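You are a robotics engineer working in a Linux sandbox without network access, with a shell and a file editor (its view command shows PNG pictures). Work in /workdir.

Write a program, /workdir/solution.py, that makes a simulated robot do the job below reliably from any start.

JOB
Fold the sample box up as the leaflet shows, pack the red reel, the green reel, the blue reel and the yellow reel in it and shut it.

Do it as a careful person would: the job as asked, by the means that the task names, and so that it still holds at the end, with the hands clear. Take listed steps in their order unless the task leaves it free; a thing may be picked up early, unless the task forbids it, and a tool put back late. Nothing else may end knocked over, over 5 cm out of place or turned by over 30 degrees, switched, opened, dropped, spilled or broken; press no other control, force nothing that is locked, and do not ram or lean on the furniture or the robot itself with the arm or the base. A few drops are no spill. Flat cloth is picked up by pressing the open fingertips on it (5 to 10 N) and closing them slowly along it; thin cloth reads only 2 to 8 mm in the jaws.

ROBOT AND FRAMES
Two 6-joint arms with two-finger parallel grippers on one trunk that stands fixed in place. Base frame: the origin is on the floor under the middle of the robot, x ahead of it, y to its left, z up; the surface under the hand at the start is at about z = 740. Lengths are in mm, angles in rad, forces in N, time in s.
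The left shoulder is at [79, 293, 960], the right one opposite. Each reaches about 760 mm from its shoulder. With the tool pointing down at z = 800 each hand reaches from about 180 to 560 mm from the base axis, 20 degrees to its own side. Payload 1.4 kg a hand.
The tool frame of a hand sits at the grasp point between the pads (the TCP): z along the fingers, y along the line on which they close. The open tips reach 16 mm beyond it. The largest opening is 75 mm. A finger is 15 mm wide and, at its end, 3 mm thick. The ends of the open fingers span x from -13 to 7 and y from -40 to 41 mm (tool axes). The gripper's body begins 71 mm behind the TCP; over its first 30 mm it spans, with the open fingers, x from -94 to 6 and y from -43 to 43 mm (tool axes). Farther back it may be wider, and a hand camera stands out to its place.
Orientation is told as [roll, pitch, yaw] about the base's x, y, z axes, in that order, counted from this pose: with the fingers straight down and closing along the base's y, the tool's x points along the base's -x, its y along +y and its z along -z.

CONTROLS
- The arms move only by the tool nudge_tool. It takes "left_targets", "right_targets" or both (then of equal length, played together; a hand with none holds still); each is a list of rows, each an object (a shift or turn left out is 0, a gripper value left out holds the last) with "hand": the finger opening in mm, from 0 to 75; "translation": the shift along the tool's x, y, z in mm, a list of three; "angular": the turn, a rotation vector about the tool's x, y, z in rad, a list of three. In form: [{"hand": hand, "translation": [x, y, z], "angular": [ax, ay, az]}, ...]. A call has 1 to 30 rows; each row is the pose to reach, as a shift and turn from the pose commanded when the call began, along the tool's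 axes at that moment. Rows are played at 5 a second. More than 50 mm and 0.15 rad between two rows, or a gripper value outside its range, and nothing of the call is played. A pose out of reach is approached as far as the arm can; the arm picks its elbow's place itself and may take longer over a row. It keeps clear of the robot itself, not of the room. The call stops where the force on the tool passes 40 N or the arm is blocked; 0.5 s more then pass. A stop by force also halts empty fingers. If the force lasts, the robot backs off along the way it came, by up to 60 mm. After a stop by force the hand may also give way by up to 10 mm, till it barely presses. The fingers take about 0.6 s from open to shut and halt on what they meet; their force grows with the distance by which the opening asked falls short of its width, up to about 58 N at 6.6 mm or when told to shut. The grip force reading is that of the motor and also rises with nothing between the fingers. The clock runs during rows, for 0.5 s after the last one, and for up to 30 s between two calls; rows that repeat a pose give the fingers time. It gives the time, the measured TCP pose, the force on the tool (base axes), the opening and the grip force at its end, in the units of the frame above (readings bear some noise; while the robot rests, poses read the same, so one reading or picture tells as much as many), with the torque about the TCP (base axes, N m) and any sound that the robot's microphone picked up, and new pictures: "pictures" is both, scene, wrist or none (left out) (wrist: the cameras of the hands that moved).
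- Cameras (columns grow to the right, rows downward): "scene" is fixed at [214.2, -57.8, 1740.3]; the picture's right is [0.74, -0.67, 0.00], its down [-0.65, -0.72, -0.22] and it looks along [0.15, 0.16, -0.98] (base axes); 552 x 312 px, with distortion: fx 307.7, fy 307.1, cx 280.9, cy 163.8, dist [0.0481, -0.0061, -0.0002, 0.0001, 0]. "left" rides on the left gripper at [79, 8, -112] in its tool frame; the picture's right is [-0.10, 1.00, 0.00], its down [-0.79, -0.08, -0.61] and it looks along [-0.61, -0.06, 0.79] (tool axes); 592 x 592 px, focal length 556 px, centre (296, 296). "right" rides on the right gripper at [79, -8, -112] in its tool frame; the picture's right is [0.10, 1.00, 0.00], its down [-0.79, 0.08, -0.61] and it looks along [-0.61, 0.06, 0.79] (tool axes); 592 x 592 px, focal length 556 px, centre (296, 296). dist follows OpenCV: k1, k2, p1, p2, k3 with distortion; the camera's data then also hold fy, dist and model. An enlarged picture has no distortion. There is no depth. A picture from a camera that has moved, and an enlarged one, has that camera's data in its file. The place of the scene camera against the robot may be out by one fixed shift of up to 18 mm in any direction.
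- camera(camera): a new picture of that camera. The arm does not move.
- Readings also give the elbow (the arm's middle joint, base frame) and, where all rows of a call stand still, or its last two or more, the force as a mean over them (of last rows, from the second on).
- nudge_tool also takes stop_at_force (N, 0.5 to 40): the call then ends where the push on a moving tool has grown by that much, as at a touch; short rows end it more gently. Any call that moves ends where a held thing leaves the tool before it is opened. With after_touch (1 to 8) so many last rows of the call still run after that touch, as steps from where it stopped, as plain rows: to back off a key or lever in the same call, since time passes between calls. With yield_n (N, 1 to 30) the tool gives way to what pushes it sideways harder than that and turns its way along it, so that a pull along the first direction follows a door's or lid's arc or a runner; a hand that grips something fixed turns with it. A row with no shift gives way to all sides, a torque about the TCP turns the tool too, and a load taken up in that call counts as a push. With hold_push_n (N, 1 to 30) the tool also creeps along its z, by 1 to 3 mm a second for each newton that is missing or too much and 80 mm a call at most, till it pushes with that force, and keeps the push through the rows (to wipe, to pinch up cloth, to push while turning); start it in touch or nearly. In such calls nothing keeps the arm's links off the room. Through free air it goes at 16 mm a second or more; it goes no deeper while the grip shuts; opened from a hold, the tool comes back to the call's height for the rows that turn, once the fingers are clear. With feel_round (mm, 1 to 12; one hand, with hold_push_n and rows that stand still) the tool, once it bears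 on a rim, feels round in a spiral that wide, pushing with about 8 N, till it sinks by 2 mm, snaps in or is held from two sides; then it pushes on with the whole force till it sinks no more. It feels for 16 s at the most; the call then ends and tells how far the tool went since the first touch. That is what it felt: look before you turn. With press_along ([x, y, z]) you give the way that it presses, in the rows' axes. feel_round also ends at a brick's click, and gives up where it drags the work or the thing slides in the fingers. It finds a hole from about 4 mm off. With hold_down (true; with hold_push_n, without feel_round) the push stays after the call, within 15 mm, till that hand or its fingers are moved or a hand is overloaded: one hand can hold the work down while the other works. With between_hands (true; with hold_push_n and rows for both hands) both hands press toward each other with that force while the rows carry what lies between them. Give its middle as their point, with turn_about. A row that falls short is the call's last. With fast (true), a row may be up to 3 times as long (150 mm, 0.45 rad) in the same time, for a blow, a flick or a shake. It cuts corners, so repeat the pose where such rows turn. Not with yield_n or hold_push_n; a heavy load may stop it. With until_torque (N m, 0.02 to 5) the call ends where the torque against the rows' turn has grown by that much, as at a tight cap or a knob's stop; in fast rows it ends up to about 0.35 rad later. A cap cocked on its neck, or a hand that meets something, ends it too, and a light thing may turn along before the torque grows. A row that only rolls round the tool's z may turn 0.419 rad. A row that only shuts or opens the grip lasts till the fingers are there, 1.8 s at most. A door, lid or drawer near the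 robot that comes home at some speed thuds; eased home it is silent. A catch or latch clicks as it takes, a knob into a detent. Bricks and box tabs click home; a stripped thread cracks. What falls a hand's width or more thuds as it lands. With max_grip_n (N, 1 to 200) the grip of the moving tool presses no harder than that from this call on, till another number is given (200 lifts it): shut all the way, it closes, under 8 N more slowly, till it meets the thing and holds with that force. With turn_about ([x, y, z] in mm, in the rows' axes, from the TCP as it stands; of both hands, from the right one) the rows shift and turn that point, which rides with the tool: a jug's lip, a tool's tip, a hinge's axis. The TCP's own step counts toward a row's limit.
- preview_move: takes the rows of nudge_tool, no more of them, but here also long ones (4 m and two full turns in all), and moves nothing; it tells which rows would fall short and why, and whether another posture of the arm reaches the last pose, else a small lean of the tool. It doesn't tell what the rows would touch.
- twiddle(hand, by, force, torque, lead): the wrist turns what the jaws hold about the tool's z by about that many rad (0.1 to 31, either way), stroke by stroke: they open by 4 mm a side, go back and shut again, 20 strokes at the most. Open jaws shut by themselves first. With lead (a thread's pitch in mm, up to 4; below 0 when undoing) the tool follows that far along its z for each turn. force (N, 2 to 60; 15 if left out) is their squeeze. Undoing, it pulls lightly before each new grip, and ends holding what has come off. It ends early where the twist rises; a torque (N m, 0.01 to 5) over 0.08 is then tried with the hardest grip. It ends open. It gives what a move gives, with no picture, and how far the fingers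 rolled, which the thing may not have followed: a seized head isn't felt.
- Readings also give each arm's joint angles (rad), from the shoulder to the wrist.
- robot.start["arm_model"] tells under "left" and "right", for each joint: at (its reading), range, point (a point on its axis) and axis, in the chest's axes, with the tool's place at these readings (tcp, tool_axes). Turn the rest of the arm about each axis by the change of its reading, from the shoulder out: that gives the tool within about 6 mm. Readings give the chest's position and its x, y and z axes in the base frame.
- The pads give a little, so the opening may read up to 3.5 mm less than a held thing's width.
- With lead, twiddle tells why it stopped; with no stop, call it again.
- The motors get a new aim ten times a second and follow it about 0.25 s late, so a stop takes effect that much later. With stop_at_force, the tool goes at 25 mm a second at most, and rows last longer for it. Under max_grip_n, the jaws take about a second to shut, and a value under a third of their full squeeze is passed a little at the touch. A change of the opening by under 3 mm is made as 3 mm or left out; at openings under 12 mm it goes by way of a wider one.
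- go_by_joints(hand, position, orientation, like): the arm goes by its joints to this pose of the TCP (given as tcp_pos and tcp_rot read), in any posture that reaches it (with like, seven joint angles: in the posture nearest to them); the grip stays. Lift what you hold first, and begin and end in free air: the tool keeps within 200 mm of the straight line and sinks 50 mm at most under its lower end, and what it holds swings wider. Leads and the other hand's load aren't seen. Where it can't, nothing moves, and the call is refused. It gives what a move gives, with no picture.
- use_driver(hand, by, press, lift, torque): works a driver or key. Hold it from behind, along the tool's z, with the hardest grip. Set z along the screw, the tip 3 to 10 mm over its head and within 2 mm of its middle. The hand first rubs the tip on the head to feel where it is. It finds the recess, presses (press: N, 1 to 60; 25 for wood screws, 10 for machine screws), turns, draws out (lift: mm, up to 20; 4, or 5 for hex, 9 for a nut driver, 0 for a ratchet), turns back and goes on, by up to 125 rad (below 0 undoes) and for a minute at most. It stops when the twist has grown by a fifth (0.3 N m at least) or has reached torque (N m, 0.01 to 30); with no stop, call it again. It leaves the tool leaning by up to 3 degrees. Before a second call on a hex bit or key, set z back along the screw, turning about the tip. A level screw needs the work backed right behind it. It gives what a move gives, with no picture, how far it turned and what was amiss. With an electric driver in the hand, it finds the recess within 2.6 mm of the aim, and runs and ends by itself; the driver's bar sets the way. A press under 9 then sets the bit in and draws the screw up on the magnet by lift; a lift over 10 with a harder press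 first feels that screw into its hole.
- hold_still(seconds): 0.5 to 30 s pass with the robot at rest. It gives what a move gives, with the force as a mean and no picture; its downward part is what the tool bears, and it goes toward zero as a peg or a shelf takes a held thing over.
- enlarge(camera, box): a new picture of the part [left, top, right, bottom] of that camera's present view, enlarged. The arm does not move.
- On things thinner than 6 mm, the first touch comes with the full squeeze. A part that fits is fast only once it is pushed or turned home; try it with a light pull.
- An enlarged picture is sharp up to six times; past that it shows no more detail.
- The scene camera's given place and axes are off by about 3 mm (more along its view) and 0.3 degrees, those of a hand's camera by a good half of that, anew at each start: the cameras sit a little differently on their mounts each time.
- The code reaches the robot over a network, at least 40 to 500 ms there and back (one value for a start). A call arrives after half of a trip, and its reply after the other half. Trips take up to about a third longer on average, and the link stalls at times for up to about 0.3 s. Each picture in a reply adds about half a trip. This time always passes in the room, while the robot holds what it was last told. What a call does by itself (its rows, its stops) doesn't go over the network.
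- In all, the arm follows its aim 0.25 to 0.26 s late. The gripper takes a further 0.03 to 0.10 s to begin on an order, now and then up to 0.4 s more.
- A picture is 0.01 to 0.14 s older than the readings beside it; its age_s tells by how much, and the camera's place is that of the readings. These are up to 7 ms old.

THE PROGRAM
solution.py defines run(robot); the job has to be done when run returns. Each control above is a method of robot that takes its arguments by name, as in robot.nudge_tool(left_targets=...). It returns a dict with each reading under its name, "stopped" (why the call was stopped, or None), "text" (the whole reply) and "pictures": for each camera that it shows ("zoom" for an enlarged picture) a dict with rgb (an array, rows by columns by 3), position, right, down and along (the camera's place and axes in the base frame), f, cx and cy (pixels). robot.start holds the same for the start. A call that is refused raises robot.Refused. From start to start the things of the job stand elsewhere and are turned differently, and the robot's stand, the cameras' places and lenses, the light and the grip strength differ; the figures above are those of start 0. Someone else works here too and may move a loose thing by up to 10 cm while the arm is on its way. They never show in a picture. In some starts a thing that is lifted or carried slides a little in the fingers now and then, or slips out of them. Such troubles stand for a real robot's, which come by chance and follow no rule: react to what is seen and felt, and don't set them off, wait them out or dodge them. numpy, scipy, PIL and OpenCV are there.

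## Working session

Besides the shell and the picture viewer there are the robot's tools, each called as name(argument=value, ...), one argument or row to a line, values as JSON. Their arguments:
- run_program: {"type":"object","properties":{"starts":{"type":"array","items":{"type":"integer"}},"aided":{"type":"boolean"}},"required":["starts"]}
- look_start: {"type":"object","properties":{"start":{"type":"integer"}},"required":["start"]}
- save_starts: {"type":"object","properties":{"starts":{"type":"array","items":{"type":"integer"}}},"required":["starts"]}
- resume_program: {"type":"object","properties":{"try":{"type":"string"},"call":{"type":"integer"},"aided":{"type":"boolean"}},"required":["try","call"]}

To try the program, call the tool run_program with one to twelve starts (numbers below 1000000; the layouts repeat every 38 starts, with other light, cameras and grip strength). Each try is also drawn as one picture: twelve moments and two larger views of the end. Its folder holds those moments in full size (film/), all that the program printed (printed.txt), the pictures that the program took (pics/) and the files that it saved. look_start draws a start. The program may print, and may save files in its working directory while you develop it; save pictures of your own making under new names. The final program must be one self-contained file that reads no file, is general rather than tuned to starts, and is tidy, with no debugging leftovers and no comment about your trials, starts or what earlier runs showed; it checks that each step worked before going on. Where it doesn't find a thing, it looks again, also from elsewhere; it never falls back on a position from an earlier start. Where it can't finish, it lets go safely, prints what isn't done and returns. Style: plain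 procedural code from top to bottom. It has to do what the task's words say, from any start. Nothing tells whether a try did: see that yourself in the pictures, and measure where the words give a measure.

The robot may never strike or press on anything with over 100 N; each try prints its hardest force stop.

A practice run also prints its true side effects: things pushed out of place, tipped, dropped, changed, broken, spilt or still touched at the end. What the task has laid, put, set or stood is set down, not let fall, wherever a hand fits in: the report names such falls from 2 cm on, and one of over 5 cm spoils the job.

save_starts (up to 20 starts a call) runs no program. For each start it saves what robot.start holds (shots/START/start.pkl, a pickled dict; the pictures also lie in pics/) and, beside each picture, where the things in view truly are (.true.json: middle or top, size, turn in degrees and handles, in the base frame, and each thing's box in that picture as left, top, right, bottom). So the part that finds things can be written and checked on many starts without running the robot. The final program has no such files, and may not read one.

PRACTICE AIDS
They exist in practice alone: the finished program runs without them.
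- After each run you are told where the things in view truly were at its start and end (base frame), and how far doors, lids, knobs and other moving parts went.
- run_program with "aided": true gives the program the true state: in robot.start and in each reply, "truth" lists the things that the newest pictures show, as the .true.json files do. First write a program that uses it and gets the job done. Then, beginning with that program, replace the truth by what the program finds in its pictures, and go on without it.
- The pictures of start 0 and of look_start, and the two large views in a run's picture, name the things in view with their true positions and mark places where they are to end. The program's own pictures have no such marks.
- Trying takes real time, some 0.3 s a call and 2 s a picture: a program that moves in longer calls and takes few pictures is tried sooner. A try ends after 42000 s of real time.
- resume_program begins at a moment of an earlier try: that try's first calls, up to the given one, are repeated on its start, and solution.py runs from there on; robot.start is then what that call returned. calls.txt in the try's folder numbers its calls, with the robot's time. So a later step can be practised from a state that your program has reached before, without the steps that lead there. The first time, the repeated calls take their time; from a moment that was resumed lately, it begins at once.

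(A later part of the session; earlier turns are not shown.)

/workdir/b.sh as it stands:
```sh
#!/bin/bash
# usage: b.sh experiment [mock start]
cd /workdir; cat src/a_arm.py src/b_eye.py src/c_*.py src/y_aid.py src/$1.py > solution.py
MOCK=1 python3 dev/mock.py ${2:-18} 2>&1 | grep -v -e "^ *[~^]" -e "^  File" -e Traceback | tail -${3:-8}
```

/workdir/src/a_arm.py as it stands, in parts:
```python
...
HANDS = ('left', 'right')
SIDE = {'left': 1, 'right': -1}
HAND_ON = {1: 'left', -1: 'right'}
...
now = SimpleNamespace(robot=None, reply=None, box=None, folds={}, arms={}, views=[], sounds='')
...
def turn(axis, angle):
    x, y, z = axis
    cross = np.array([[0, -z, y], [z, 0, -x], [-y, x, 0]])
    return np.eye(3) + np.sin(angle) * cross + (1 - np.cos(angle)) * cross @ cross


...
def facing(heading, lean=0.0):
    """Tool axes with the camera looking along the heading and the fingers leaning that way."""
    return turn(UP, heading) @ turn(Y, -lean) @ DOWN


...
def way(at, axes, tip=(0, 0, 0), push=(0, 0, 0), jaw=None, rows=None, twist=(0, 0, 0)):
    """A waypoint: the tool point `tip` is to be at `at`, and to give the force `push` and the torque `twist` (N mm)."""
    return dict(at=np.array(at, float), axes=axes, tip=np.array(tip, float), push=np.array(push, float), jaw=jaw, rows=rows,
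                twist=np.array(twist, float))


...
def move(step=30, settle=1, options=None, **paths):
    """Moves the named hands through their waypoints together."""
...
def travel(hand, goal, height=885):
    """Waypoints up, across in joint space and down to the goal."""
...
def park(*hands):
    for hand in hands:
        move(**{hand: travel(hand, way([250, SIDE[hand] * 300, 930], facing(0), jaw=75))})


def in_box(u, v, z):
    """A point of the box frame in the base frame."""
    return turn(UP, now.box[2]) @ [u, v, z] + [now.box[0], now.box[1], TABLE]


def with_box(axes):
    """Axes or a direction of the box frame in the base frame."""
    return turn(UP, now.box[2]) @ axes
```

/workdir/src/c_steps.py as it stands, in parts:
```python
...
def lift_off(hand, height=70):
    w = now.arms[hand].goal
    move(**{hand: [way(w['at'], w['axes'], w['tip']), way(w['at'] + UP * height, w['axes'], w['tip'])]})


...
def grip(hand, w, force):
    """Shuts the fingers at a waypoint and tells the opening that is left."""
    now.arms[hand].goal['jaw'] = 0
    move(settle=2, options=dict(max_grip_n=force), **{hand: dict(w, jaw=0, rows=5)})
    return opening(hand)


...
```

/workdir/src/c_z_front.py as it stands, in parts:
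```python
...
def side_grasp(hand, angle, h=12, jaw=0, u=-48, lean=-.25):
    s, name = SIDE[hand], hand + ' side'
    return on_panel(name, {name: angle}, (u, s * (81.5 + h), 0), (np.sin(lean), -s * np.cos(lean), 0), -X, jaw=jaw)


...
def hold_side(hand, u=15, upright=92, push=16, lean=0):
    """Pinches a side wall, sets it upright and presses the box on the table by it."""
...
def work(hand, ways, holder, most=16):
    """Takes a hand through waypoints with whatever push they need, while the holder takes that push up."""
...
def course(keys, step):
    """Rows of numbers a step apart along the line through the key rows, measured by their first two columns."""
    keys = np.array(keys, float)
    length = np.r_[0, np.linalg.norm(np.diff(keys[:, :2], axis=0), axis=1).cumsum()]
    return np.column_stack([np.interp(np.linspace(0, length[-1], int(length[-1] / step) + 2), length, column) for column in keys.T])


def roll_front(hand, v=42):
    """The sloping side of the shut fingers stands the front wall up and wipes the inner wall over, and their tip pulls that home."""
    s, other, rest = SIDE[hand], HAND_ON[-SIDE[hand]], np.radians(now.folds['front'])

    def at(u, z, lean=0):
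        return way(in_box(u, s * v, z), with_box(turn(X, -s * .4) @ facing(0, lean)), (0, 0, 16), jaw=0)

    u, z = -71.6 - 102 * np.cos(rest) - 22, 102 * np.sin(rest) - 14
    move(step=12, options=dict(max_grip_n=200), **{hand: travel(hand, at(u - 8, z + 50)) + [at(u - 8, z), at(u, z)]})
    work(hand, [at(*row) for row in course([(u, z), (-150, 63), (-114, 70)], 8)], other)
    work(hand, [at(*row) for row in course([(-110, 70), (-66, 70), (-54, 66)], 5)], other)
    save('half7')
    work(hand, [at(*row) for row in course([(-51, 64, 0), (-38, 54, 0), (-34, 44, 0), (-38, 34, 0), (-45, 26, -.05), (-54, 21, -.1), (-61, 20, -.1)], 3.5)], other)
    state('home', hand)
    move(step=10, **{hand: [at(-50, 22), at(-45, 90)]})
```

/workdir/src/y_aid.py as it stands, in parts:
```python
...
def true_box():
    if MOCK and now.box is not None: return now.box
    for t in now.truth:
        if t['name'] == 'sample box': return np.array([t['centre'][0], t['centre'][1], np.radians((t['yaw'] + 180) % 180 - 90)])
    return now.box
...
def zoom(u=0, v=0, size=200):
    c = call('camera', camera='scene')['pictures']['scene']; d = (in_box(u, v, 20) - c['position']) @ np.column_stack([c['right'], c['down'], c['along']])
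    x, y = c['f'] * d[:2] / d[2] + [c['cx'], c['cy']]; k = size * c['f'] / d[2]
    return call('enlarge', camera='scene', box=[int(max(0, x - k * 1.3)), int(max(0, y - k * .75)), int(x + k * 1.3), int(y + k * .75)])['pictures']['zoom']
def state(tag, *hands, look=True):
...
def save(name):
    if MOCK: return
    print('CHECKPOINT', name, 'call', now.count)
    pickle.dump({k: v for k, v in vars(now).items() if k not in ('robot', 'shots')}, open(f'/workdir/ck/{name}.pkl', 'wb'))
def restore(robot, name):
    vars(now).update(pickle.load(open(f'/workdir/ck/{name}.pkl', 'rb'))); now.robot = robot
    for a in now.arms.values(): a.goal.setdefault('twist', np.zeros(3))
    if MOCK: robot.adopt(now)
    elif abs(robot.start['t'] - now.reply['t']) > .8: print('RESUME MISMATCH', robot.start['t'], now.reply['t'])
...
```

resume_program(
  try="057_start7",
  call=177,
  aided=true,
)

```text
start 7: the program ran to its end; ended at 508 s after 68 calls; force stops 0; side effects: none; picture: runs/060_start7/film.png
truly, at the start (base frame, mm): sample box middle [306.0, -21.0, 741.0], turned -90.0 degrees; reel middle [336.0, 304.0, 754.0], turned 93.0 degrees; sample box inside top [307.0, -21.0, 743.0], turned -90.0 degrees; reel middle [246.0, 299.0, 754.0], turned 93.0 degrees; reel middle [303.0, -382.0, 754.0], turned -19.0 degrees; reel middle [332.0, -297.0, 754.0], turned -19.0 degrees; sample box left side middle [305.0, 85.0, 741.0], turned to -0.0 degrees (shut 90.0, open 0.0); sample box right back ear middle [401.0, -126.0, 741.0], turned to 0.0 degrees (shut 90.0, open 0.0); sample box right side middle [306.0, -126.0, 741.0], turned to -0.0 degrees (shut 90.0, open 0.0); sample box left back ear middle [400.0, 85.0, 741.0], turned to 0.0 degrees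 (shut 90.0, open 0.0); sample box left front ear middle [207.0, 84.0, 741.0], turned to -0.0 degrees (shut 90.0, open 0.0); sample box back wall middle [401.0, -20.0, 741.0], turned to -0.0 degrees (shut 90.0, open 0.0); sample box right lid wing middle [495.0, -115.0, 741.0], turned to 0.0 degrees (shut 90.0, open 0.0); sample box right front ear middle [209.0, -127.0, 741.0], turned to -0.0 degrees (shut 90.0, open 0.0); sample box front wall middle [210.0, -21.0, 741.0], turned to -0.0 degrees (shut 90.0, open 0.0); second sample tray middle [318.0, -340.0, 746.0], turned -19.0 degrees
truly, at the end (base frame, mm): sample box middle [382.0, -19.0, 742.0], turned -90.0 degrees; reel middle [336.0, 304.0, 754.0], turned 93.0 degrees; sample box inside top [384.0, -19.0, 743.0], turned -90.0 degrees; reel middle [246.0, 299.0, 754.0], turned 93.0 degrees; reel middle [303.0, -382.0, 754.0], turned -19.0 degrees; reel middle [332.0, -297.0, 754.0], turned -19.0 degrees; first sample tray middle [291.0, 301.0, 746.0], turned 93.0 degrees; second sample tray middle [318.0, -340.0, 746.0], turned -19.0 degrees; sample box right front ear middle [312.0, -81.0, 773.0], turned to 85.0 degrees (shut 90.0, open 0.0); sample box right side middle [382.0, -108.0, 765.0], turned to 72.3 degrees (shut 90.0, open 0.0); sample box left front ear middle [316.0, 41.0, 773.0], turned to 94.6 degrees (shut 90.0, open 0.0); sample box inner wall middle [244.0, -20.0, 783.0], turned to 1.3 degrees (shut 90.0, open 0.0); sample box left side middle [382.0, 69.0, 765.0], turned to 73.6 degrees (shut 90.0, open 0.0); sample box wall top middle [266.0, -20.0, 768.0], turned to 1.3 degrees (shut 90.0, open 0.0); sample box front wall middle [290.0, -20.0, 754.0], turned to 31.0 degrees (shut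 90.0, open 0.0); sample box right back ear middle [448.0, -82.0, 773.0], turned to 94.8 degrees (shut 90.0, open 0.0)
truly, parts that move: sample box left side turns from 90 (shut) to 0 (open) degrees: -0 at the start, -0 to 92 on the way, 73.6 at the end; sample box right back ear turns from 90 (shut) to 0 (open) degrees: 0 at the start, 0 to 94.8 on the way, 94.8 at the end; sample box right side turns from 90 (shut) to 0 (open) degrees: -0 at the start, -0 to 72.3 on the way, 72.3 at the end; sample box left back ear turns from 90 (shut) to 0 (open) degrees: 0 at the start, 0 to 95.1 on the way, 95 at the end; sample box left front ear turns from 90 (shut) to 0 (open) degrees: -0 at the start, -0 to 94.6 on the way, 94.6 at the end; sample box back wall turns from 90 (shut) to 0 (open) degrees: -0 at the start, -0 to 0.1 on the way, -0 at the end; sample box right lid wing turns from 90 (shut) to 0 (open) degrees: 0 at the start, 0 to 0 on the way, 0 at the end; sample box right front ear turns from 90 (shut) to 0 (open) degrees: -0 at the start, -0 to 93.6 on the way, 85 at the end
w [-169.   48.] [ 0.4 -1.2  3. ] #183 r e[1,1,2] F[0,0,-2] o0.0 g42 | 382,-19,741 y0 t0 ls=92 lbe=95 lfe=95 front=31 rbe=95 rs=72 
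w [-151.   62.] [ 0.4 -0.2  0.3] #187 r e[2,1,2] F[0,2,-3] o0.0 g43 | 382,-19,741 y0 t0 ls=92 lbe=95 lfe=95 front=31 rbe=95 rs=72 
w [-129.   67.] [ 0.2 -0.1 -0.1] #191 r e[-1,-1,-1] F[-2,-1,0] o0.0 g42 | 382,-19,741 y0 t0 ls=92 lbe=95 lfe=95 front=31 rs=72 rbe=95 
w [-101.   70.] [0.1 0.  0.2] #197 r e[0,0,-1] F[-3,-1,1] o0.0 g43 | 382,-19,741 y0 t0 ls=92 lbe=95 lfe=95 front=31 rs=72 rbe=95 
w [-86.  70.] [ 0.2 -0.   0.3] #201 r e[0,-1,0] F[-3,-1,1] o0.0 g43 | 382,-19,741 y0 t0 ls=92 lbe=95 lfe=95 front=31 rs=72 rbe=95 
w [-72.  70.] [ 0.1 -0.2  0.5] #205 r e[1,0,0] F[-4,-1,0] o0.0 g43 | 382,-19,741 y0 t0 ls=92 lbe=95 lfe=95 front=31 rs=72 rbe=95 
w [-58.  67.] [ 0.1 -0.2  0.5] #209 r e[0,0,1] F[-3,-1,0] o0.0 g43 | 382,-19,741 y0 t0 ls=92 rfe=94 lbe=95 lfe=95 front=31 rs=72 rbe=95 
CHECKPOINT half7 call 210
w [-45.  60.] [-0.  -0.   0.4] #214 r e[0,0,1] F[-3,-1,2] o0.0 g43 | 382,-19,741 y0 t0 ls=92 rfe=94 lbe=95 lfe=95 rs=72 front=31 rbe=95 
w [-38.  53.] [-0.2 -0.3  0.4] #218 r e[1,2,0] F[-2,0,0] o0.0 g43 | 382,-19,741 y0 t0 ls=92 lbe=95 rs=72 lfe=95 front=31 rbe=95 
w [-34.  43.] [-0.1 -0.5  0.6] #222 r e[1,-1,1] F[-4,-1,1] o0.0 g42 | 382,-19,741 y0 t0 ls=92 lbe=95 rs=72 lfe=95 front=31 rbe=95 
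w [-38.  34.] [ 0.1 -0.1  0.7] #226 r e[-3,-1,-1] F[-1,0,2] o0.0 g42 | 382,-19,741 y0 t0 ls=92 lbe=95 rs=72 front=31 lfe=95 rbe=95 
w [-45.  26.] [ 0.2 -0.2  0.7] #230 r e[1,1,1] F[-3,-2,1] o0.0 g42 | 382,-19,741 y0 t0 ls=92 lbe=95 rs=72 front=31 lfe=95 rbe=95 
w [-54.  21.] [ 0.1 -0.3  0.1] #234 r e[1,0,0] F[-1,0,1] o0.0 g42 | 382,-19,741 y0 t0 ls=92 lbe=95 front=31 rs=72 lfe=95 rbe=95 
home #237 r e[-1,0,0] F[4,1,-4] o0.0 g43 | 382,-19,741 y0 t0 ls=92 front=31 lbe=95 rs=72 lfe=95 rbe=95 
off #239 | 382,-19,741 y0 t0 ls=92 lbe=95 rfe=85 lfe=95 rs=72 front=31 rbe=95 
free #241 | 382,-19,742 y0 t0 ls=74 rfe=85 lbe=95 lfe=95 rs=72 front=31 rbe=95 
CHECKPOINT rolled7 call 245
```

```bash
cd /workdir; python3 - <<'EOF'
s=open('src/c_z_front.py').read()
s=s[:s.index('def roll_front')]+'''def roll_front(hand, v=44):
    """The back of the far finger stands the front wall up and wipes the inner wall over, and the jaws press that home."""
    s, other, rest = SIDE[hand], HAND_ON[-SIDE[hand]], now.folds['front']

    def at(u, z, roll, jaw=0):
        lean = np.interp(u, [-165, -120], [.3, .6])
        return way(in_box(u, s * v, z), with_box(turn(Y, roll) @ facing(-s * np.pi / 2, lean)), (4, s * jaw / 2, 16), jaw=jaw)

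    def behind(angle, back=0, up=0):
        depth, roll = np.interp(angle, [45, 90], [16, 33]), np.interp(angle, [55, 90], [.05, .35])
        a = np.radians(angle)
        return at(-76 - 102 * np.cos(a) - depth * np.tan(.4 + roll) - back, 1.4 + 102 * np.sin(a) - depth + up, roll)

    move(step=12, options=dict(max_grip_n=200), **{hand: travel(hand, behind(rest, 4, 50)) + [behind(rest, 4), behind(rest)]})
    work(hand, [behind(angle) for angle in np.linspace(rest + 3, 90, 12)], other)
    work(hand, [at(*row) for row in course([(-102, 70, .35), (-60, 70, .35), (-50, 66, .3)], 5)], other)
    save('half7')
    work(hand, [at(*row) for row in course([(-49, 64, .25, 15), (-44, 55, 0, 62), (-43, 44, -.15, 62), (-46, 35, -.1, 45),
                                            (-52, 27, 0, 25), (-60, 22, 0, 13)], 3.5)], other)
    grip(hand, at(-68, 22, 0), 200); state('home', hand)
    move(step=10, **{hand: [at(-50, 22, 0, 36), at(-50, 90, 0, 36)]})
'''
open('src/c_z_front.py','w').write(s)
EOF
GAP=20 ./b.sh e5 7 60 | head -12
```

```text
mock ok 49 calls
```

resume_program(
  try="057_start7",
  call=177,
  aided=true,
)

```text
start 7: the program ran to its end; ended at 508 s after 65 calls; force stops 0; side effects: none; picture: runs/061_start7/film.png
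truly, at the start (base frame, mm): sample box middle [306.0, -21.0, 741.0], turned -90.0 degrees; reel middle [336.0, 304.0, 754.0], turned 93.0 degrees; sample box inside top [307.0, -21.0, 743.0], turned -90.0 degrees; reel middle [246.0, 299.0, 754.0], turned 93.0 degrees; reel middle [303.0, -382.0, 754.0], turned -19.0 degrees; reel middle [332.0, -297.0, 754.0], turned -19.0 degrees; sample box left side middle [305.0, 85.0, 741.0], turned to -0.0 degrees (shut 90.0, open 0.0); sample box right back ear middle [401.0, -126.0, 741.0], turned to 0.0 degrees (shut 90.0, open 0.0); sample box right side middle [306.0, -126.0, 741.0], turned to -0.0 degrees (shut 90.0, open 0.0); sample box left back ear middle [400.0, 85.0, 741.0], turned to 0.0 degrees (shut 90.0, open 0.0); sample box left front ear middle [207.0, 84.0, 741.0], turned to -0.0 degrees (shut 90.0, open 0.0); sample box back wall middle [401.0, -20.0, 741.0], turned to -0.0 degrees (shut 90.0, open 0.0); sample box right lid wing middle [495.0, -115.0, 741.0], turned to 0.0 degrees (shut 90.0, open 0.0); sample box right front ear middle [209.0, -127.0, 741.0], turned to -0.0 degrees (shut 90.0, open 0.0); sample box front wall middle [210.0, -21.0, 741.0], turned to -0.0 degrees (shut 90.0, open 0.0); second sample tray middle [318.0, -340.0, 746.0], turned -19.0 degrees
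truly, at the end (base frame, mm): sample box middle [381.0, -19.0, 742.0], turned -90.0 degrees; reel middle [336.0, 304.0, 754.0], turned 93.0 degrees; sample box inside top [383.0, -19.0, 743.0], turned -90.0 degrees; reel middle [246.0, 299.0, 754.0], turned 93.0 degrees; reel middle [303.0, -382.0, 754.0], turned -19.0 degrees; reel middle [332.0, -297.0, 754.0], turned -19.0 degrees; first sample tray middle [291.0, 301.0, 746.0], turned 93.0 degrees; second sample tray middle [318.0, -340.0, 746.0], turned -19.0 degrees; sample box right front ear middle [312.0, -80.0, 773.0], turned to 88.9 degrees (shut 90.0, open 0.0); sample box right side middle [381.0, -108.0, 764.0], turned to 72.0 degrees (shut 90.0, open 0.0); sample box left front ear middle [316.0, 42.0, 773.0], turned to 94.6 degrees (shut 90.0, open 0.0); sample box inner wall middle [243.0, -18.0, 783.0], turned to 1.3 degrees (shut 90.0, open 0.0); sample box left side middle [382.0, 69.0, 765.0], turned to 73.6 degrees (shut 90.0, open 0.0); sample box wall top middle [266.0, -19.0, 768.0], turned to 1.3 degrees (shut 90.0, open 0.0); sample box front wall middle [289.0, -19.0, 754.0], turned to 31.2 degrees (shut 90.0, open 0.0); sample box right back ear middle [447.0, -83.0, 773.0], turned to 94.7 degrees (shut 90.0, open 0.0)
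truly, parts that move: sample box left side turns from 90 (shut) to 0 (open) degrees: -0 at the start, -0 to 92 on the way, 73.6 at the end; sample box right back ear turns from 90 (shut) to 0 (open) degrees: 0 at the start, 0 to 94.8 on the way, 94.7 at the end; sample box right side turns from 90 (shut) to 0 (open) degrees: -0 at the start, -0 to 72.3 on the way, 72 at the end; sample box left back ear turns from 90 (shut) to 0 (open) degrees: 0 at the start, 0 to 95.1 on the way, 95 at the end; sample box left front ear turns from 90 (shut) to 0 (open) degrees: -0 at the start, -0 to 94.6 on the way, 94.6 at the end; sample box back wall turns from 90 (shut) to 0 (open) degrees: -0 at the start, -0 to 0.1 on the way, -0 at the end; sample box right lid wing turns from 90 (shut) to 0 (open) degrees: 0 at the start, 0 to 0 on the way, 0 at the end; sample box right front ear turns from 90 (shut) to 0 (open) degrees: -0 at the start, -0 to 93.6 on the way, 88.9 at the end
w [-157.   57.] [ 0.2 -0.1 -0.2] #183 r e[-2,-1,-1] F[1,2,-2] o0.0 g42 | 382,-19,741 y0 t0 ls=92 lbe=95 front=32 rfe=94 rbe=95 rs=72 
w [-139.   68.] [ 0.3  0.  -0.2] #187 r e[1,1,0] F[-3,-1,-1] o0.0 g43 | 382,-19,741 y0 t0 ls=92 lbe=95 lfe=95 front=31 rbe=95 rs=72 
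w [-122.   73.] [ 0.2 -0.2  0.3] #191 r e[1,0,0] F[-5,-1,2] o0.0 g42 | 382,-19,741 y0 t0 ls=92 lbe=95 lfe=95 front=31 rs=72 rbe=95 
w [-107.   70.] [0.  0.2 0.1] #195 r e[0,0,-1] F[-3,-1,0] o0.0 g43 | 382,-19,741 y0 t0 ls=92 lbe=95 lfe=95 front=31 rs=72 rbe=95 
w [-92.  70.] [0.  0.3 0.2] #199 r e[0,0,0] F[-6,0,1] o0.0 g43 | 382,-19,741 y0 t0 ls=92 lbe=95 lfe=95 front=31 rs=72 rbe=95 
w [-78.  70.] [-0.   0.2  0.3] #203 r e[1,-1,0] F[-4,0,0] o0.0 g42 | 382,-19,741 y0 t0 ls=92 lbe=95 lfe=95 front=31 rs=72 rbe=95 
w [-64.  70.] [0.1 0.1 0.1] #207 r e[0,1,0] F[-5,-1,1] o0.0 g42 | 382,-19,741 y0 t0 ls=92 lbe=95 lfe=95 front=31 rs=72 rbe=95 
w [-50.  66.] [-0.2 -0.1  0.1] #211 r e[-4,-2,-4] F[1,1,0] o0.0 g42 | 382,-19,741 y0 t0 ls=92 lbe=95 lfe=95 rs=72 front=31 rbe=95 
CHECKPOINT half7 call 211
w [-46.  58.] [ 0.  -0.1  0.4] #215 r e[0,0,1] F[7,1,-2] o46.0 g0 | 382,-19,741 y0 t0 ls=92 lbe=95 lfe=95 front=31 rs=72 rbe=95 
w [-43.  49.] [0.1 0.1 0.2] #219 r e[0,1,1] F[2,1,-1] o61.2 g0 | 382,-19,741 y0 t0 ls=92 lbe=95 front=31 lfe=95 rs=72 rbe=95 
w [-45.  39.] [-0.  -0.   0.6] #223 r e[1,0,0] F[-3,-1,1] o52.1 g0 | 382,-19,741 y0 t0 ls=92 lbe=95 front=31 lfe=95 rs=72 rbe=95 
w [-50.  30.] [-0.2 -0.1  0.5] #227 r e[0,0,-1] F[-3,-1,1] o33.1 g0 | 382,-19,741 y0 t0 ls=92 front=31 lbe=95 lfe=95 rs=72 rbe=95 
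w [-57.  24.] [-0.1 -0.2  1. ] #231 r e[2,3,1] F[1,0,1] o17.1 g0 | 382,-19,741 y0 t0 ls=92 front=31 lbe=95 rs=72 lfe=95 rbe=95 
home #234 r e[1,0,-1] F[0,0,-1] o2.3 g57 | 381,-19,742 y0 t0 ls=92 front=31 lbe=95 lfe=95 rs=72 rbe=95 
off #236 | 382,-19,741 y0 t0 ls=92 lbe=95 lfe=95 front=31 rs=72 rbe=95 
free #238 | 381,-19,742 y0 t0 ls=74 lbe=95 lfe=95 front=31 rs=72 rbe=95 
CHECKPOINT rolled7 call 242
```

```bash
cd /workdir; python3 - <<'EOF'
s=open('src/c_z_front.py').read()
s=s[:s.index('def roll_front')]+'''def roll_front(hand, v=44):
    """The near finger's pad stands the front wall up and wipes the inner wall over, and its tip pulls that home."""
    s, other, rest = SIDE[hand], HAND_ON[-SIDE[hand]], now.folds['front']

    def at(u, z, roll=.42, jaw=40):
        lean = np.interp(u, [-150, -100], [.3, .6])
        return way(in_box(u, s * v, z), with_box(turn(Y, roll) @ facing(-s * np.pi / 2, lean)), (4, -s * jaw / 2, 16), jaw=jaw)

    def behind(angle, back=0, up=0):
        depth, roll = np.interp(angle, [45, 90], [13, 24]), np.interp(angle, [50, 90], [-.15, .42])
        a = np.radians(angle)
        return at(-72 - 102 * np.cos(a) - depth * np.tan(roll) - back, 1.4 + 102 * np.sin(a) - depth + up, roll)

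    move(step=12, options=dict(max_grip_n=200), **{hand: travel(hand, behind(rest, 9, 50)) + [behind(rest, 9), behind(rest, -3)]})
    work(hand, [behind(angle, -3) for angle in np.linspace(rest + 3, 90, 12)], other)
    work(hand, [at(*row) for row in course([(-76, 80), (-58, 80), (-49, 74)], 3.5)], other)
    save('half7')
    work(hand, [at(*row) for row in course([(-47, 71, .42, 40), (-42, 63, .42, 40), (-39, 53, .42, 40), (-39, 43, .42, 30), (-43, 34, .42, 15),
                                            (-50, 26, .42, 15), (-58, 21, .5, 15), (-65, 20, .5, 15)], 3.5)], other)
    state('home', hand)
    move(step=10, **{hand: [at(-50, 22, .42, 15), at(-45, 90, .2, 15)]})
'''
open('src/c_z_front.py','w').write(s)
EOF
GAP=20 ./b.sh e5 7 60 | head -12
```

```text
   ARMS 15 19 [[373.0, 78.0, 733.0], [334.0, -68.0, 832.0]]
   ARMS 16 17 [[373.0, 78.0, 733.0], [337.0, -68.0, 832.0]]
   ARMS 17 15 [[373.0, 78.0, 733.0], [340.0, -68.0, 832.0]]
   ARMS 18 13 [[373.0, 77.0, 733.0], [344.0, -68.0, 832.0]]
   ARMS 19 11 [[373.0, 77.0, 733.0], [347.0, -68.0, 832.0]]
   ARMS 20 9 [[373.0, 77.0, 733.0], [350.0, -68.0, 831.0]]
   ARMS 21 8 [[373.0, 77.0, 733.0], [352.0, -68.0, 830.0]]
   ARMS 22 8 [[373.0, 77.0, 733.0], [355.0, -68.0, 828.0]]
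   ARMS 23 7 [[373.0, 77.0, 733.0], [358.0, -68.0, 826.0]]
   ARMS 24 7 [[373.0, 77.0, 733.0], [361.0, -67.0, 823.0]]
   ARMS 25 6 [[374.0, 77.0, 733.0], [364.0, -66.0, 820.0]]
   ARMS 26 6 [[375.0, 78.0, 733.0], [365.0, -67.0, 817.0]]
```

```bash
cd /workdir; cat > src/e5.py <<'EOF'
def run(robot):
    restore(robot, 'held7'); now.box = true_box()
    roll_front('right', 48); state('off')
    move(left=[side_grasp('left', 90, 14, 0, 15, .1), side_grasp('left', 88, 14, 30, 15, .1), side_grasp('left', 88, 75, 30, 15, .1)]); state('free'); park(*HANDS); zoom()
    save('rolled7')
EOF
sed -i 's/\[-150, -100\], \[.3, .6\]/[-150, -80], [.3, .7]/' src/c_z_front.py;  GAP=30 ./b.sh e5 7 60 | sort -k3 -n | head -5
```

```text
   ARMS 24 20 [[373.0, 77.0, 733.0], [361.0, -72.0, 822.0]]
   ARMS 22 21 [[373.0, 77.0, 733.0], [355.0, -73.0, 827.0]]
   ARMS 23 21 [[373.0, 77.0, 733.0], [358.0, -73.0, 825.0]]
   ARMS 25 21 [[374.0, 78.0, 733.0], [364.0, -72.0, 819.0]]
   ARMS 20 22 [[373.0, 78.0, 733.0], [350.0, -73.0, 831.0]]
```

resume_program(
  try="057_start7",
  call=177,
  aided=true,
)

```text
start 7: the program crashed; ended at 472 s after 34 calls; force stops 0; side effects: sample box inner is still touched; sample box left side is still touched; picture: runs/062_start7/film.png
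truly, at the start (base frame, mm): sample box middle [306.0, -21.0, 741.0], turned -90.0 degrees; reel middle [336.0, 304.0, 754.0], turned 93.0 degrees; sample box inside top [307.0, -21.0, 743.0], turned -90.0 degrees; reel middle [246.0, 299.0, 754.0], turned 93.0 degrees; reel middle [303.0, -382.0, 754.0], turned -19.0 degrees; reel middle [332.0, -297.0, 754.0], turned -19.0 degrees; sample box left side middle [305.0, 85.0, 741.0], turned to -0.0 degrees (shut 90.0, open 0.0); sample box right back ear middle [401.0, -126.0, 741.0], turned to 0.0 degrees (shut 90.0, open 0.0); sample box right side middle [306.0, -126.0, 741.0], turned to -0.0 degrees (shut 90.0, open 0.0); sample box left back ear middle [400.0, 85.0, 741.0], turned to 0.0 degrees (shut 90.0, open 0.0); sample box left front ear middle [207.0, 84.0, 741.0], turned to -0.0 degrees (shut 90.0, open 0.0); sample box back wall middle [401.0, -20.0, 741.0], turned to -0.0 degrees (shut 90.0, open 0.0); sample box right lid wing middle [495.0, -115.0, 741.0], turned to 0.0 degrees (shut 90.0, open 0.0); sample box right front ear middle [209.0, -127.0, 741.0], turned to -0.0 degrees (shut 90.0, open 0.0); sample box front wall middle [210.0, -21.0, 741.0], turned to -0.0 degrees (shut 90.0, open 0.0); second sample tray middle [318.0, -340.0, 746.0], turned -19.0 degrees
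truly, at the end (base frame, mm): sample box middle [383.0, -19.0, 742.0], turned -90.0 degrees; reel middle [336.0, 304.0, 754.0], turned 93.0 degrees; sample box inside top [384.0, -19.0, 743.0], turned -90.0 degrees; reel middle [246.0, 299.0, 754.0], turned 93.0 degrees; reel middle [303.0, -382.0, 754.0], turned -19.0 degrees; reel middle [332.0, -297.0, 754.0], turned -19.0 degrees; sample box left side middle [382.0, 61.0, 766.0], turned to 92.0 degrees (shut 90.0, open 0.0); sample box inner wall middle [328.0, -20.0, 815.0], turned to 5.5 degrees (shut 90.0, open 0.0); sample box right front ear middle [318.0, -81.0, 773.0], turned to 96.7 degrees (shut 90.0, open 0.0); sample box left back ear middle [448.0, 35.0, 765.0], turned to 95.0 degrees (shut 90.0, open 0.0); sample box wall top middle [313.0, -20.0, 793.0], turned to 26.7 degrees (shut 90.0, open 0.0); sample box right side middle [383.0, -108.0, 765.0], turned to 72.7 degrees (shut 90.0, open 0.0); sample box left front ear middle [316.0, 32.0, 765.0], turned to 94.6 degrees (shut 90.0, open 0.0); sample box front wall middle [311.0, -20.0, 766.0], turned to 90.7 degrees (shut 90.0, open 0.0); sample box back wall middle [478.0, -19.0, 742.0], turned to 0.0 degrees (shut 90.0, open 0.0); sample box left lid wing middle [571.0, 77.0, 742.0], turned to 0.0 degrees (shut 90.0, open 0.0)
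truly, parts that move: sample box left side turns from 90 (shut) to 0 (open) degrees: -0 at the start, -0 to 92 on the way, 92 at the end; sample box right back ear turns from 90 (shut) to 0 (open) degrees: 0 at the start, 0 to 94.8 on the way, 94.8 at the end; sample box right side turns from 90 (shut) to 0 (open) degrees: -0 at the start, -0 to 72.7 on the way, 72.7 at the end; sample box left back ear turns from 90 (shut) to 0 (open) degrees: 0 at the start, 0 to 95.1 on the way, 95 at the end; sample box left front ear turns from 90 (shut) to 0 (open) degrees: -0 at the start, -0 to 94.6 on the way, 94.6 at the end; sample box back wall turns from 90 (shut) to 0 (open) degrees: -0 at the start, -0 to 0.1 on the way, 0 at the end; sample box right lid wing turns from 90 (shut) to 0 (open) degrees: 0 at the start, 0 to 0.1 on the way, 0.1 at the end; sample box right front ear turns from 90 (shut) to 0 (open) degrees: -0 at the start, -0 to 96.7 on the way, 96.7 at the end
=72 rbe=95 
w [-70.  80.] [ 1.2 -0.4 -0.7] #199 r e[0,-1,-1] F[-6,0,0] o39.9 g0 | 382,-19,741 y0 t0 ls=92 inner=6 lbe=95 top=7 front=89 rs=72 rbe=95 
w [-60.  80.] [ 1.7 -0.6  0.4] #203 r e[-3,-2,-2] F[-7,0,0] o40.3 g1 | 382,-19,741 y0 t0 ls=92 inner=8 lbe=95 top=10 rs=72 front=91 rbe=95 
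w [-52.  76.] [2.5 0.  0.4] #207 r e[-5,-1,3] F[-8,-2,1] o40.3 g2 | 382,-19,741 y0 t0 ls=92 inner=11 lbe=95 top=13 rs=72 front=91 rbe=95 
CHECKPOINT half7 call 208
   TEXT ['t: 471.8', "left joints allow a turn about the tool's z of: [0.873, -1.396]", "right joints allow a turn about the tool's z of: [3.316, -0.873]", 'stops so far: 1', 'stopped in row 2 (left hand): the arm was blocked (arm near the other arm); the commanded pose is now the measured one']
Traceback (most recent call last):
  File "solution.py", line 846, in run
    roll_front('right', 48); state('off')
    ~~~~~~~~~~^^^^^^^^^^^^^
  File "solution.py", line 773, in roll_front
    work(hand, [at(*row) for row in course([(-47, 71, .42, 40), (-42, 63, .42, 40), (-39, 53, .42, 40), (-39, 43, .42, 30), (-43, 34, .42, 15),
    ~~~~^^^^^^^^^^^^^^^^^^^^^^^^^^^^^^^^^^^^^^^^^^^^^^^^^^^^^^^^^^^^^^^^^^^^^^^^^^^^^^^^^^^^^^^^^^^^^^^^^^^^^^^^^^^^^^^^^^^^^^^^^^^^^^^^^^^^^^^
  File "solution.py", line 745, in work
    move(**{hand: dict(w, push=push), holder: dict(held, push=held['push'] * UP - level, twist=-np.cross(w['at'] - held['at'], level) * UP)})
    ~~~~^^^^^^^^^^^^^^^^^^^^^^^^^^^^^^^^^^^^^^^^^^^^^^^^^^^^^^^^^^^^^^^^^^^^^^^^^^^^^^^^^^^^^^^^^^^^^^^^^^^^^^^^^^^^^^^^^^^^^^^^^^^^^^^^^^^^^
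  File "solution.py", line 212, in move
    play({hand: path[first:first + 30] for hand, path in fine.items()}, options or {})
    ~~~~^^^^^^^^^^^^^^^^^^^^^^^^^^^^^^^^^^^^^^^^^^^^^^^^^^^^^^^^^^^^^^^^^^^^^^^^^^^^^^
  File "solution.py", line 229, in play
    raise Trouble(f"a move was cut short: {reply['stopped'] or 'out of reach'}")
<run_path>.Trouble: a move was cut short: stopped in row 2 (left hand): the arm was blocked (arm near the other arm); the commanded pose is now the measured one
```

```bash
cd /workdir; python3 - <<'EOF'
s=open('src/c_z_front.py').read()
s=s[:s.index('def roll_front')]+'''def roll_front(hand, v=46, LEAN=.6, ROLL=.1):
    """The near finger's pad stands the front wall up and wipes the inner wall over, and its tip pulls that home."""
    s, other, rest = SIDE[hand], HAND_ON[-SIDE[hand]], now.folds['front']

    def at(u, z, roll=ROLL, jaw=40):
        lean = np.interp(u, [-150, -80], [.3, LEAN])
        return way(in_box(u, s * v, z), with_box(turn(Y, roll) @ facing(-s * np.pi / 2, lean)), (4, -s * jaw / 2, 16), jaw=jaw)

    def behind(angle, back=0, up=0):
        depth, roll = np.interp(angle, [45, 90], [13, 24]), np.interp(angle, [50, 90], [-.15, ROLL])
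        a = np.radians(angle)
        return at(-72 - 102 * np.cos(a) - depth * np.tan(roll) - back, 1.4 + 102 * np.sin(a) - depth + up, roll)

    move(step=12, options=dict(max_grip_n=200), **{hand: travel(hand, behind(rest, 9, 50)) + [behind(rest, 9), behind(rest, -3)]})
    work(hand, [behind(angle, -3) for angle in np.linspace(rest + 3, 90, 12)], other)
    work(hand, [at(*row) for row in course([(-68, 80), (-58, 79), (-49, 73)], 3.5)], other)
    save('half7')
    work(hand, [at(*row) for row in course([(-47, 71, ROLL, 40), (-42, 63, ROLL, 40), (-39, 53, ROLL, 40), (-39, 43, ROLL, 25), (-43, 34, ROLL, 15),
                                            (-50, 26, .2, 15), (-58, 21, .35, 15), (-65, 20, .42, 15)], 3.5)], other)
    state('home', hand)
    move(step=10, **{hand: [at(-50, 22, .3, 15), at(-50, 90, 0, 15)]})
'''
open('src/c_z_front.py','w').write(s)
EOF
cat > src/e5.py <<'EOF'
def run(robot):
    restore(robot, 'front7')
    U, L, V, LEAN, ROLL = eval(os.environ.get('P', '22,0,46,.6,.1'))
    lift_off('left'); hold_side('left', U, lean=L); state('held', 'left'); now.box = true_box(); save('held7')
    roll_front('right', V, LEAN, ROLL); state('off')
    move(left=[side_grasp('left', 90, 14, 0, U, L), side_grasp('left', 88, 14, 30, U, L), side_grasp('left', 88, 75, 30, U, L)]); state('free'); park(*HANDS); zoom()
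    save('rolled7')
EOF
for P in 15,.1,48,.7,.42 22,0,46,.6,.1 22,-.15,46,.6,.1 22,.3,46,.6,.1 22,0,46,.7,0 22,0,46,.7,.1; do echo $P; P=$P GAP=60 ./b.sh e5 7 80 | sort -k3 -n | head -3; done
```

```text
15,.1,48,.7,.42
   ARMS 24 21 [[373.0, 77.0, 733.0], [355.0, -73.0, 826.0]]
   ARMS 25 21 [[373.0, 77.0, 733.0], [358.0, -73.0, 824.0]]
   ARMS 26 21 [[373.0, 77.0, 733.0], [360.0, -73.0, 822.0]]
22,0,46,.6,.1
   ARMS 26 31 [[391.0, 75.0, 729.0], [358.0, -69.0, 830.0]]
   ARMS 22 32 [[391.0, 75.0, 729.0], [345.0, -70.0, 838.0]]
   ARMS 23 32 [[391.0, 75.0, 729.0], [349.0, -69.0, 836.0]]
22,-.15,46,.6,.1
   ARMS 27 37 [[408.0, 70.0, 723.0], [361.0, -68.0, 827.0]]
   ARMS 26 38 [[408.0, 70.0, 723.0], [358.0, -69.0, 830.0]]
   ARMS 49 38 [[405.0, 68.0, 874.0], [337.0, -68.0, 853.0]]
22,.3,46,.6,.1
   ARMS 27 8 [[357.0, 89.0, 732.0], [361.0, -68.0, 827.0]]
   ARMS 26 9 [[357.0, 88.0, 732.0], [358.0, -69.0, 830.0]]
   ARMS 28 9 [[358.0, 90.0, 732.0], [361.0, -69.0, 824.0]]
22,0,46,.7,0
   ARMS 26 42 [[392.0, 77.0, 729.0], [357.0, -70.0, 832.0]]
   ARMS 32 42 [[394.0, 78.0, 729.0], [362.0, -71.0, 812.0]]
   ARMS 46 42 [[390.0, 75.0, 729.0], [331.0, -71.0, 777.0]]
22,0,46,.7,.1
   ARMS 32 40 [[393.0, 77.0, 729.0], [364.0, -71.0, 811.0]]
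   ARMS 26 41 [[391.0, 75.0, 729.0], [358.0, -70.0, 829.0]]
   ARMS 27 41 [[392.0, 76.0, 729.0], [361.0, -69.0, 827.0]]
```

```bash
cd /workdir; sed -i "s/'22,0,46,.6,.1'/'20,0,46,.68,.1'/" src/e5.py; GAP=30 ./b.sh e5 7 20
```

```text
mock ok 53 calls
```

resume_program(
  try="056_start7",
  call=171,
  aided=true,
)

```text
start 7: the program ran to its end; ended at 506 s after 70 calls; force stops 0; side effects: none; picture: runs/063_start7/film.png
truly, at the start (base frame, mm): sample box middle [306.0, -21.0, 741.0], turned -90.0 degrees; reel middle [336.0, 304.0, 754.0], turned 93.0 degrees; sample box inside top [307.0, -21.0, 743.0], turned -90.0 degrees; reel middle [246.0, 299.0, 754.0], turned 93.0 degrees; reel middle [303.0, -382.0, 754.0], turned -19.0 degrees; reel middle [332.0, -297.0, 754.0], turned -19.0 degrees; sample box left side middle [305.0, 85.0, 741.0], turned to -0.0 degrees (shut 90.0, open 0.0); sample box right back ear middle [401.0, -126.0, 741.0], turned to 0.0 degrees (shut 90.0, open 0.0); sample box right side middle [306.0, -126.0, 741.0], turned to -0.0 degrees (shut 90.0, open 0.0); sample box left back ear middle [400.0, 85.0, 741.0], turned to 0.0 degrees (shut 90.0, open 0.0); sample box left front ear middle [207.0, 84.0, 741.0], turned to -0.0 degrees (shut 90.0, open 0.0); sample box back wall middle [401.0, -20.0, 741.0], turned to -0.0 degrees (shut 90.0, open 0.0); sample box right lid wing middle [495.0, -115.0, 741.0], turned to 0.0 degrees (shut 90.0, open 0.0); sample box right front ear middle [209.0, -127.0, 741.0], turned to -0.0 degrees (shut 90.0, open 0.0); sample box front wall middle [210.0, -21.0, 741.0], turned to -0.0 degrees (shut 90.0, open 0.0); second sample tray middle [318.0, -340.0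, 746.0], turned -19.0 degrees
truly, at the end (base frame, mm): sample box middle [384.0, -21.0, 742.0], turned -89.0 degrees; reel middle [336.0, 304.0, 754.0], turned 93.0 degrees; sample box inside top [385.0, -21.0, 743.0], turned -89.0 degrees; reel middle [246.0, 299.0, 754.0], turned 93.0 degrees; reel middle [303.0, -382.0, 754.0], turned -19.0 degrees; reel middle [332.0, -297.0, 754.0], turned -19.0 degrees; first sample tray middle [291.0, 301.0, 746.0], turned 93.0 degrees; second sample tray middle [318.0, -340.0, 746.0], turned -19.0 degrees; sample box right front ear middle [316.0, -82.0, 773.0], turned to 90.1 degrees (shut 90.0, open 0.0); sample box right side middle [385.0, -109.0, 765.0], turned to 73.4 degrees (shut 90.0, open 0.0); sample box inner wall middle [294.0, -22.0, 807.0], turned to 24.8 degrees (shut 90.0, open 0.0); sample box wall top middle [283.0, -23.0, 783.0], turned to 40.9 degrees (shut 90.0, open 0.0); sample box left front ear middle [317.0, 38.0, 773.0], turned to 94.6 degrees (shut 90.0, open 0.0); sample box left side middle [382.0, 67.0, 765.0], turned to 73.6 degrees (shut 90.0, open 0.0); sample box front wall middle [297.0, -22.0, 761.0], turned to 52.1 degrees (shut 90.0, open 0.0); sample box right back ear middle [451.0, -82.0, 772.0], turned to 94.8 degrees (shut 90.0, open 0.0)
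truly, parts that move: sample box left side turns from 90 (shut) to 0 (open) degrees: -0 at the start, -0 to 92 on the way, 73.6 at the end; sample box right back ear turns from 90 (shut) to 0 (open) degrees: 0 at the start, 0 to 94.8 on the way, 94.8 at the end; sample box right side turns from 90 (shut) to 0 (open) degrees: -0 at the start, -0 to 92.2 on the way, 73.4 at the end; sample box left back ear turns from 90 (shut) to 0 (open) degrees: 0 at the start, 0 to 95.1 on the way, 95 at the end; sample box left front ear turns from 90 (shut) to 0 (open) degrees: -0 at the start, -0 to 94.6 on the way, 94.6 at the end; sample box back wall turns from 90 (shut) to 0 (open) degrees: -0 at the start, -0 to 0.2 on the way, -0 at the end; sample box right lid wing turns from 90 (shut) to 0 (open) degrees: 0 at the start, 0 to 0.1 on the way, 0.1 at the end; sample box right front ear turns from 90 (shut) to 0 (open) degrees: -0 at the start, -0 to 121.5 on the way, 90.1 at the end
held #177 l e[-1,-2,1] F[-5,3,16] o1.9 g57 | 382,-20,741 y0 t0 ls=92 lbe=95 lfe=95 front=31 rbe=95 rfe=94 rs=72 
CHECKPOINT held7 call 177
w [-140.   60.] [ 0.4  0.2 -0.2] #183 r e[-2,1,0] F[1,3,-2] o39.9 g0 | 382,-20,742 y0 t0 ls=92 lbe=95 rfe=94 lfe=95 front=43 rs=72 rbe=95 
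w [-119.   73.] [ 1.6  0.1 -1.8] #187 r e[-2,0,-1] F[-7,-3,0] o40.3 g0 | 382,-20,741 y0 t0 ls=92 inner=4 lbe=95 rfe=94 lfe=95 front=55 rs=72 rbe=95 
w [-96.  80.] [ 1.5 -0.5 -0.3] #191 r e[-1,0,0] F[-3,0,1] o40.3 g1 | 382,-20,741 y0 t0 ls=92 lbe=95 rfe=94 lfe=95 front=70 rs=72 rbe=95 
w [-71.  79.] [ 1.2 -0.5 -0.2] #195 r e[0,-1,0] F[-6,-2,1] o39.9 g1 | 382,-20,741 y0 t0 ls=92 lbe=95 inner=5 rfe=94 lfe=95 front=85 rs=72 rbe=95 
w [-61.  79.] [ 1.6 -0.2 -0.6] #199 r e[-2,0,1] F[-5,-1,1] o40.3 g0 | 382,-20,741 y0 t0 ls=92 lbe=95 inner=5 rfe=94 top=6 lfe=95 front=91 rs=72 rbe=95 
w [-52.  75.] [ 2.6  0.5 -2. ] #203 r e[-5,-1,2] F[-9,-2,3] o40.3 g2 | 382,-20,741 y0 t0 ls=92 lbe=95 inner=11 rfe=94 top=13 lfe=95 rs=72 front=91 rbe=95 
CHECKPOINT half7 call 204
w [-43.  65.] [ 3.4  1.7 -4.1] #208 r e[1,0,-1] F[-6,-3,5] o40.3 g2 | 382,-20,741 y0 t0 ls=92 lbe=95 inner=12 rfe=106 rs=73 top=46 lfe=95 front=91 rbe=95 
w [-40.  56.] [ 2.5  1.  -3.6] #212 r e[9,6,4] F[-5,-1,4] o40.3 g2 | 382,-20,741 y0 t0 ls=92 inner=12 lbe=95 rfe=115 rs=77 top=61 lfe=95 front=91 rbe=95 
w [-39.  46.] [ 0.5 -0.6 -5. ] #216 r e[13,7,4] F[-2,-1,8] o30.0 g0 | 382,-20,741 y0 t0 ls=92 inner=23 rfe=121 lbe=95 rs=86 top=68 front=90 lfe=95 rbe=95 
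w [-42.  37.] [-2.3 -2.3 -5.8] #220 r e[16,7,9] F[4,1,10] o17.9 g0 | 382,-20,741 y0 t0 ls=92 rfe=121 inner=30 rs=92 lbe=95 top=72 front=90 lfe=95 rbe=95 
w [-48.  29.] [ -5.   -1.  -13.5] #224 r e[19,8,15] F[3,-1,21] o14.4 g0 | 382,-20,741 y0 t0 ls=92 rfe=120 inner=31 rs=92 lbe=95 top=72 front=89 lfe=95 rbe=95 
w [-55.  23.] [ -4.5   2.5 -15.1] #228 r e[26,8,21] F[4,-6,25] o14.8 g0 | 382,-20,741 y0 t0 ls=92 rfe=118 rs=92 inner=39 lbe=95 top=67 front=89 lfe=95 rbe=95 
w [-65.  20.] [ -5.3   4.5 -14.4] #232 r e[33,8,22] F[4,-8,23] o14.8 g1 | 382,-20,741 y0 t0 ls=92 rfe=115 rs=92 inner=50 lbe=95 top=59 front=90 lfe=95 rbe=95 
home #233 r e[33,8,22] F[4,-8,23] o14.8 g1 | 382,-20,741 y0 t0 ls=92 rfe=115 rs=92 inner=51 lbe=95 top=59 front=90 lfe=95 rbe=95 
off #235 | 383,-21,741 y1 t0 ls=92 lbe=95 inner=25 rfe=90 lfe=95 rs=73 front=52 rbe=95 
free #237 | 384,-21,742 y1 t0 ls=74 inner=25 rfe=90 lbe=95 top=41 rs=73 front=52 lfe=95 rbe=95 
CHECKPOINT rolled7 call 241
```

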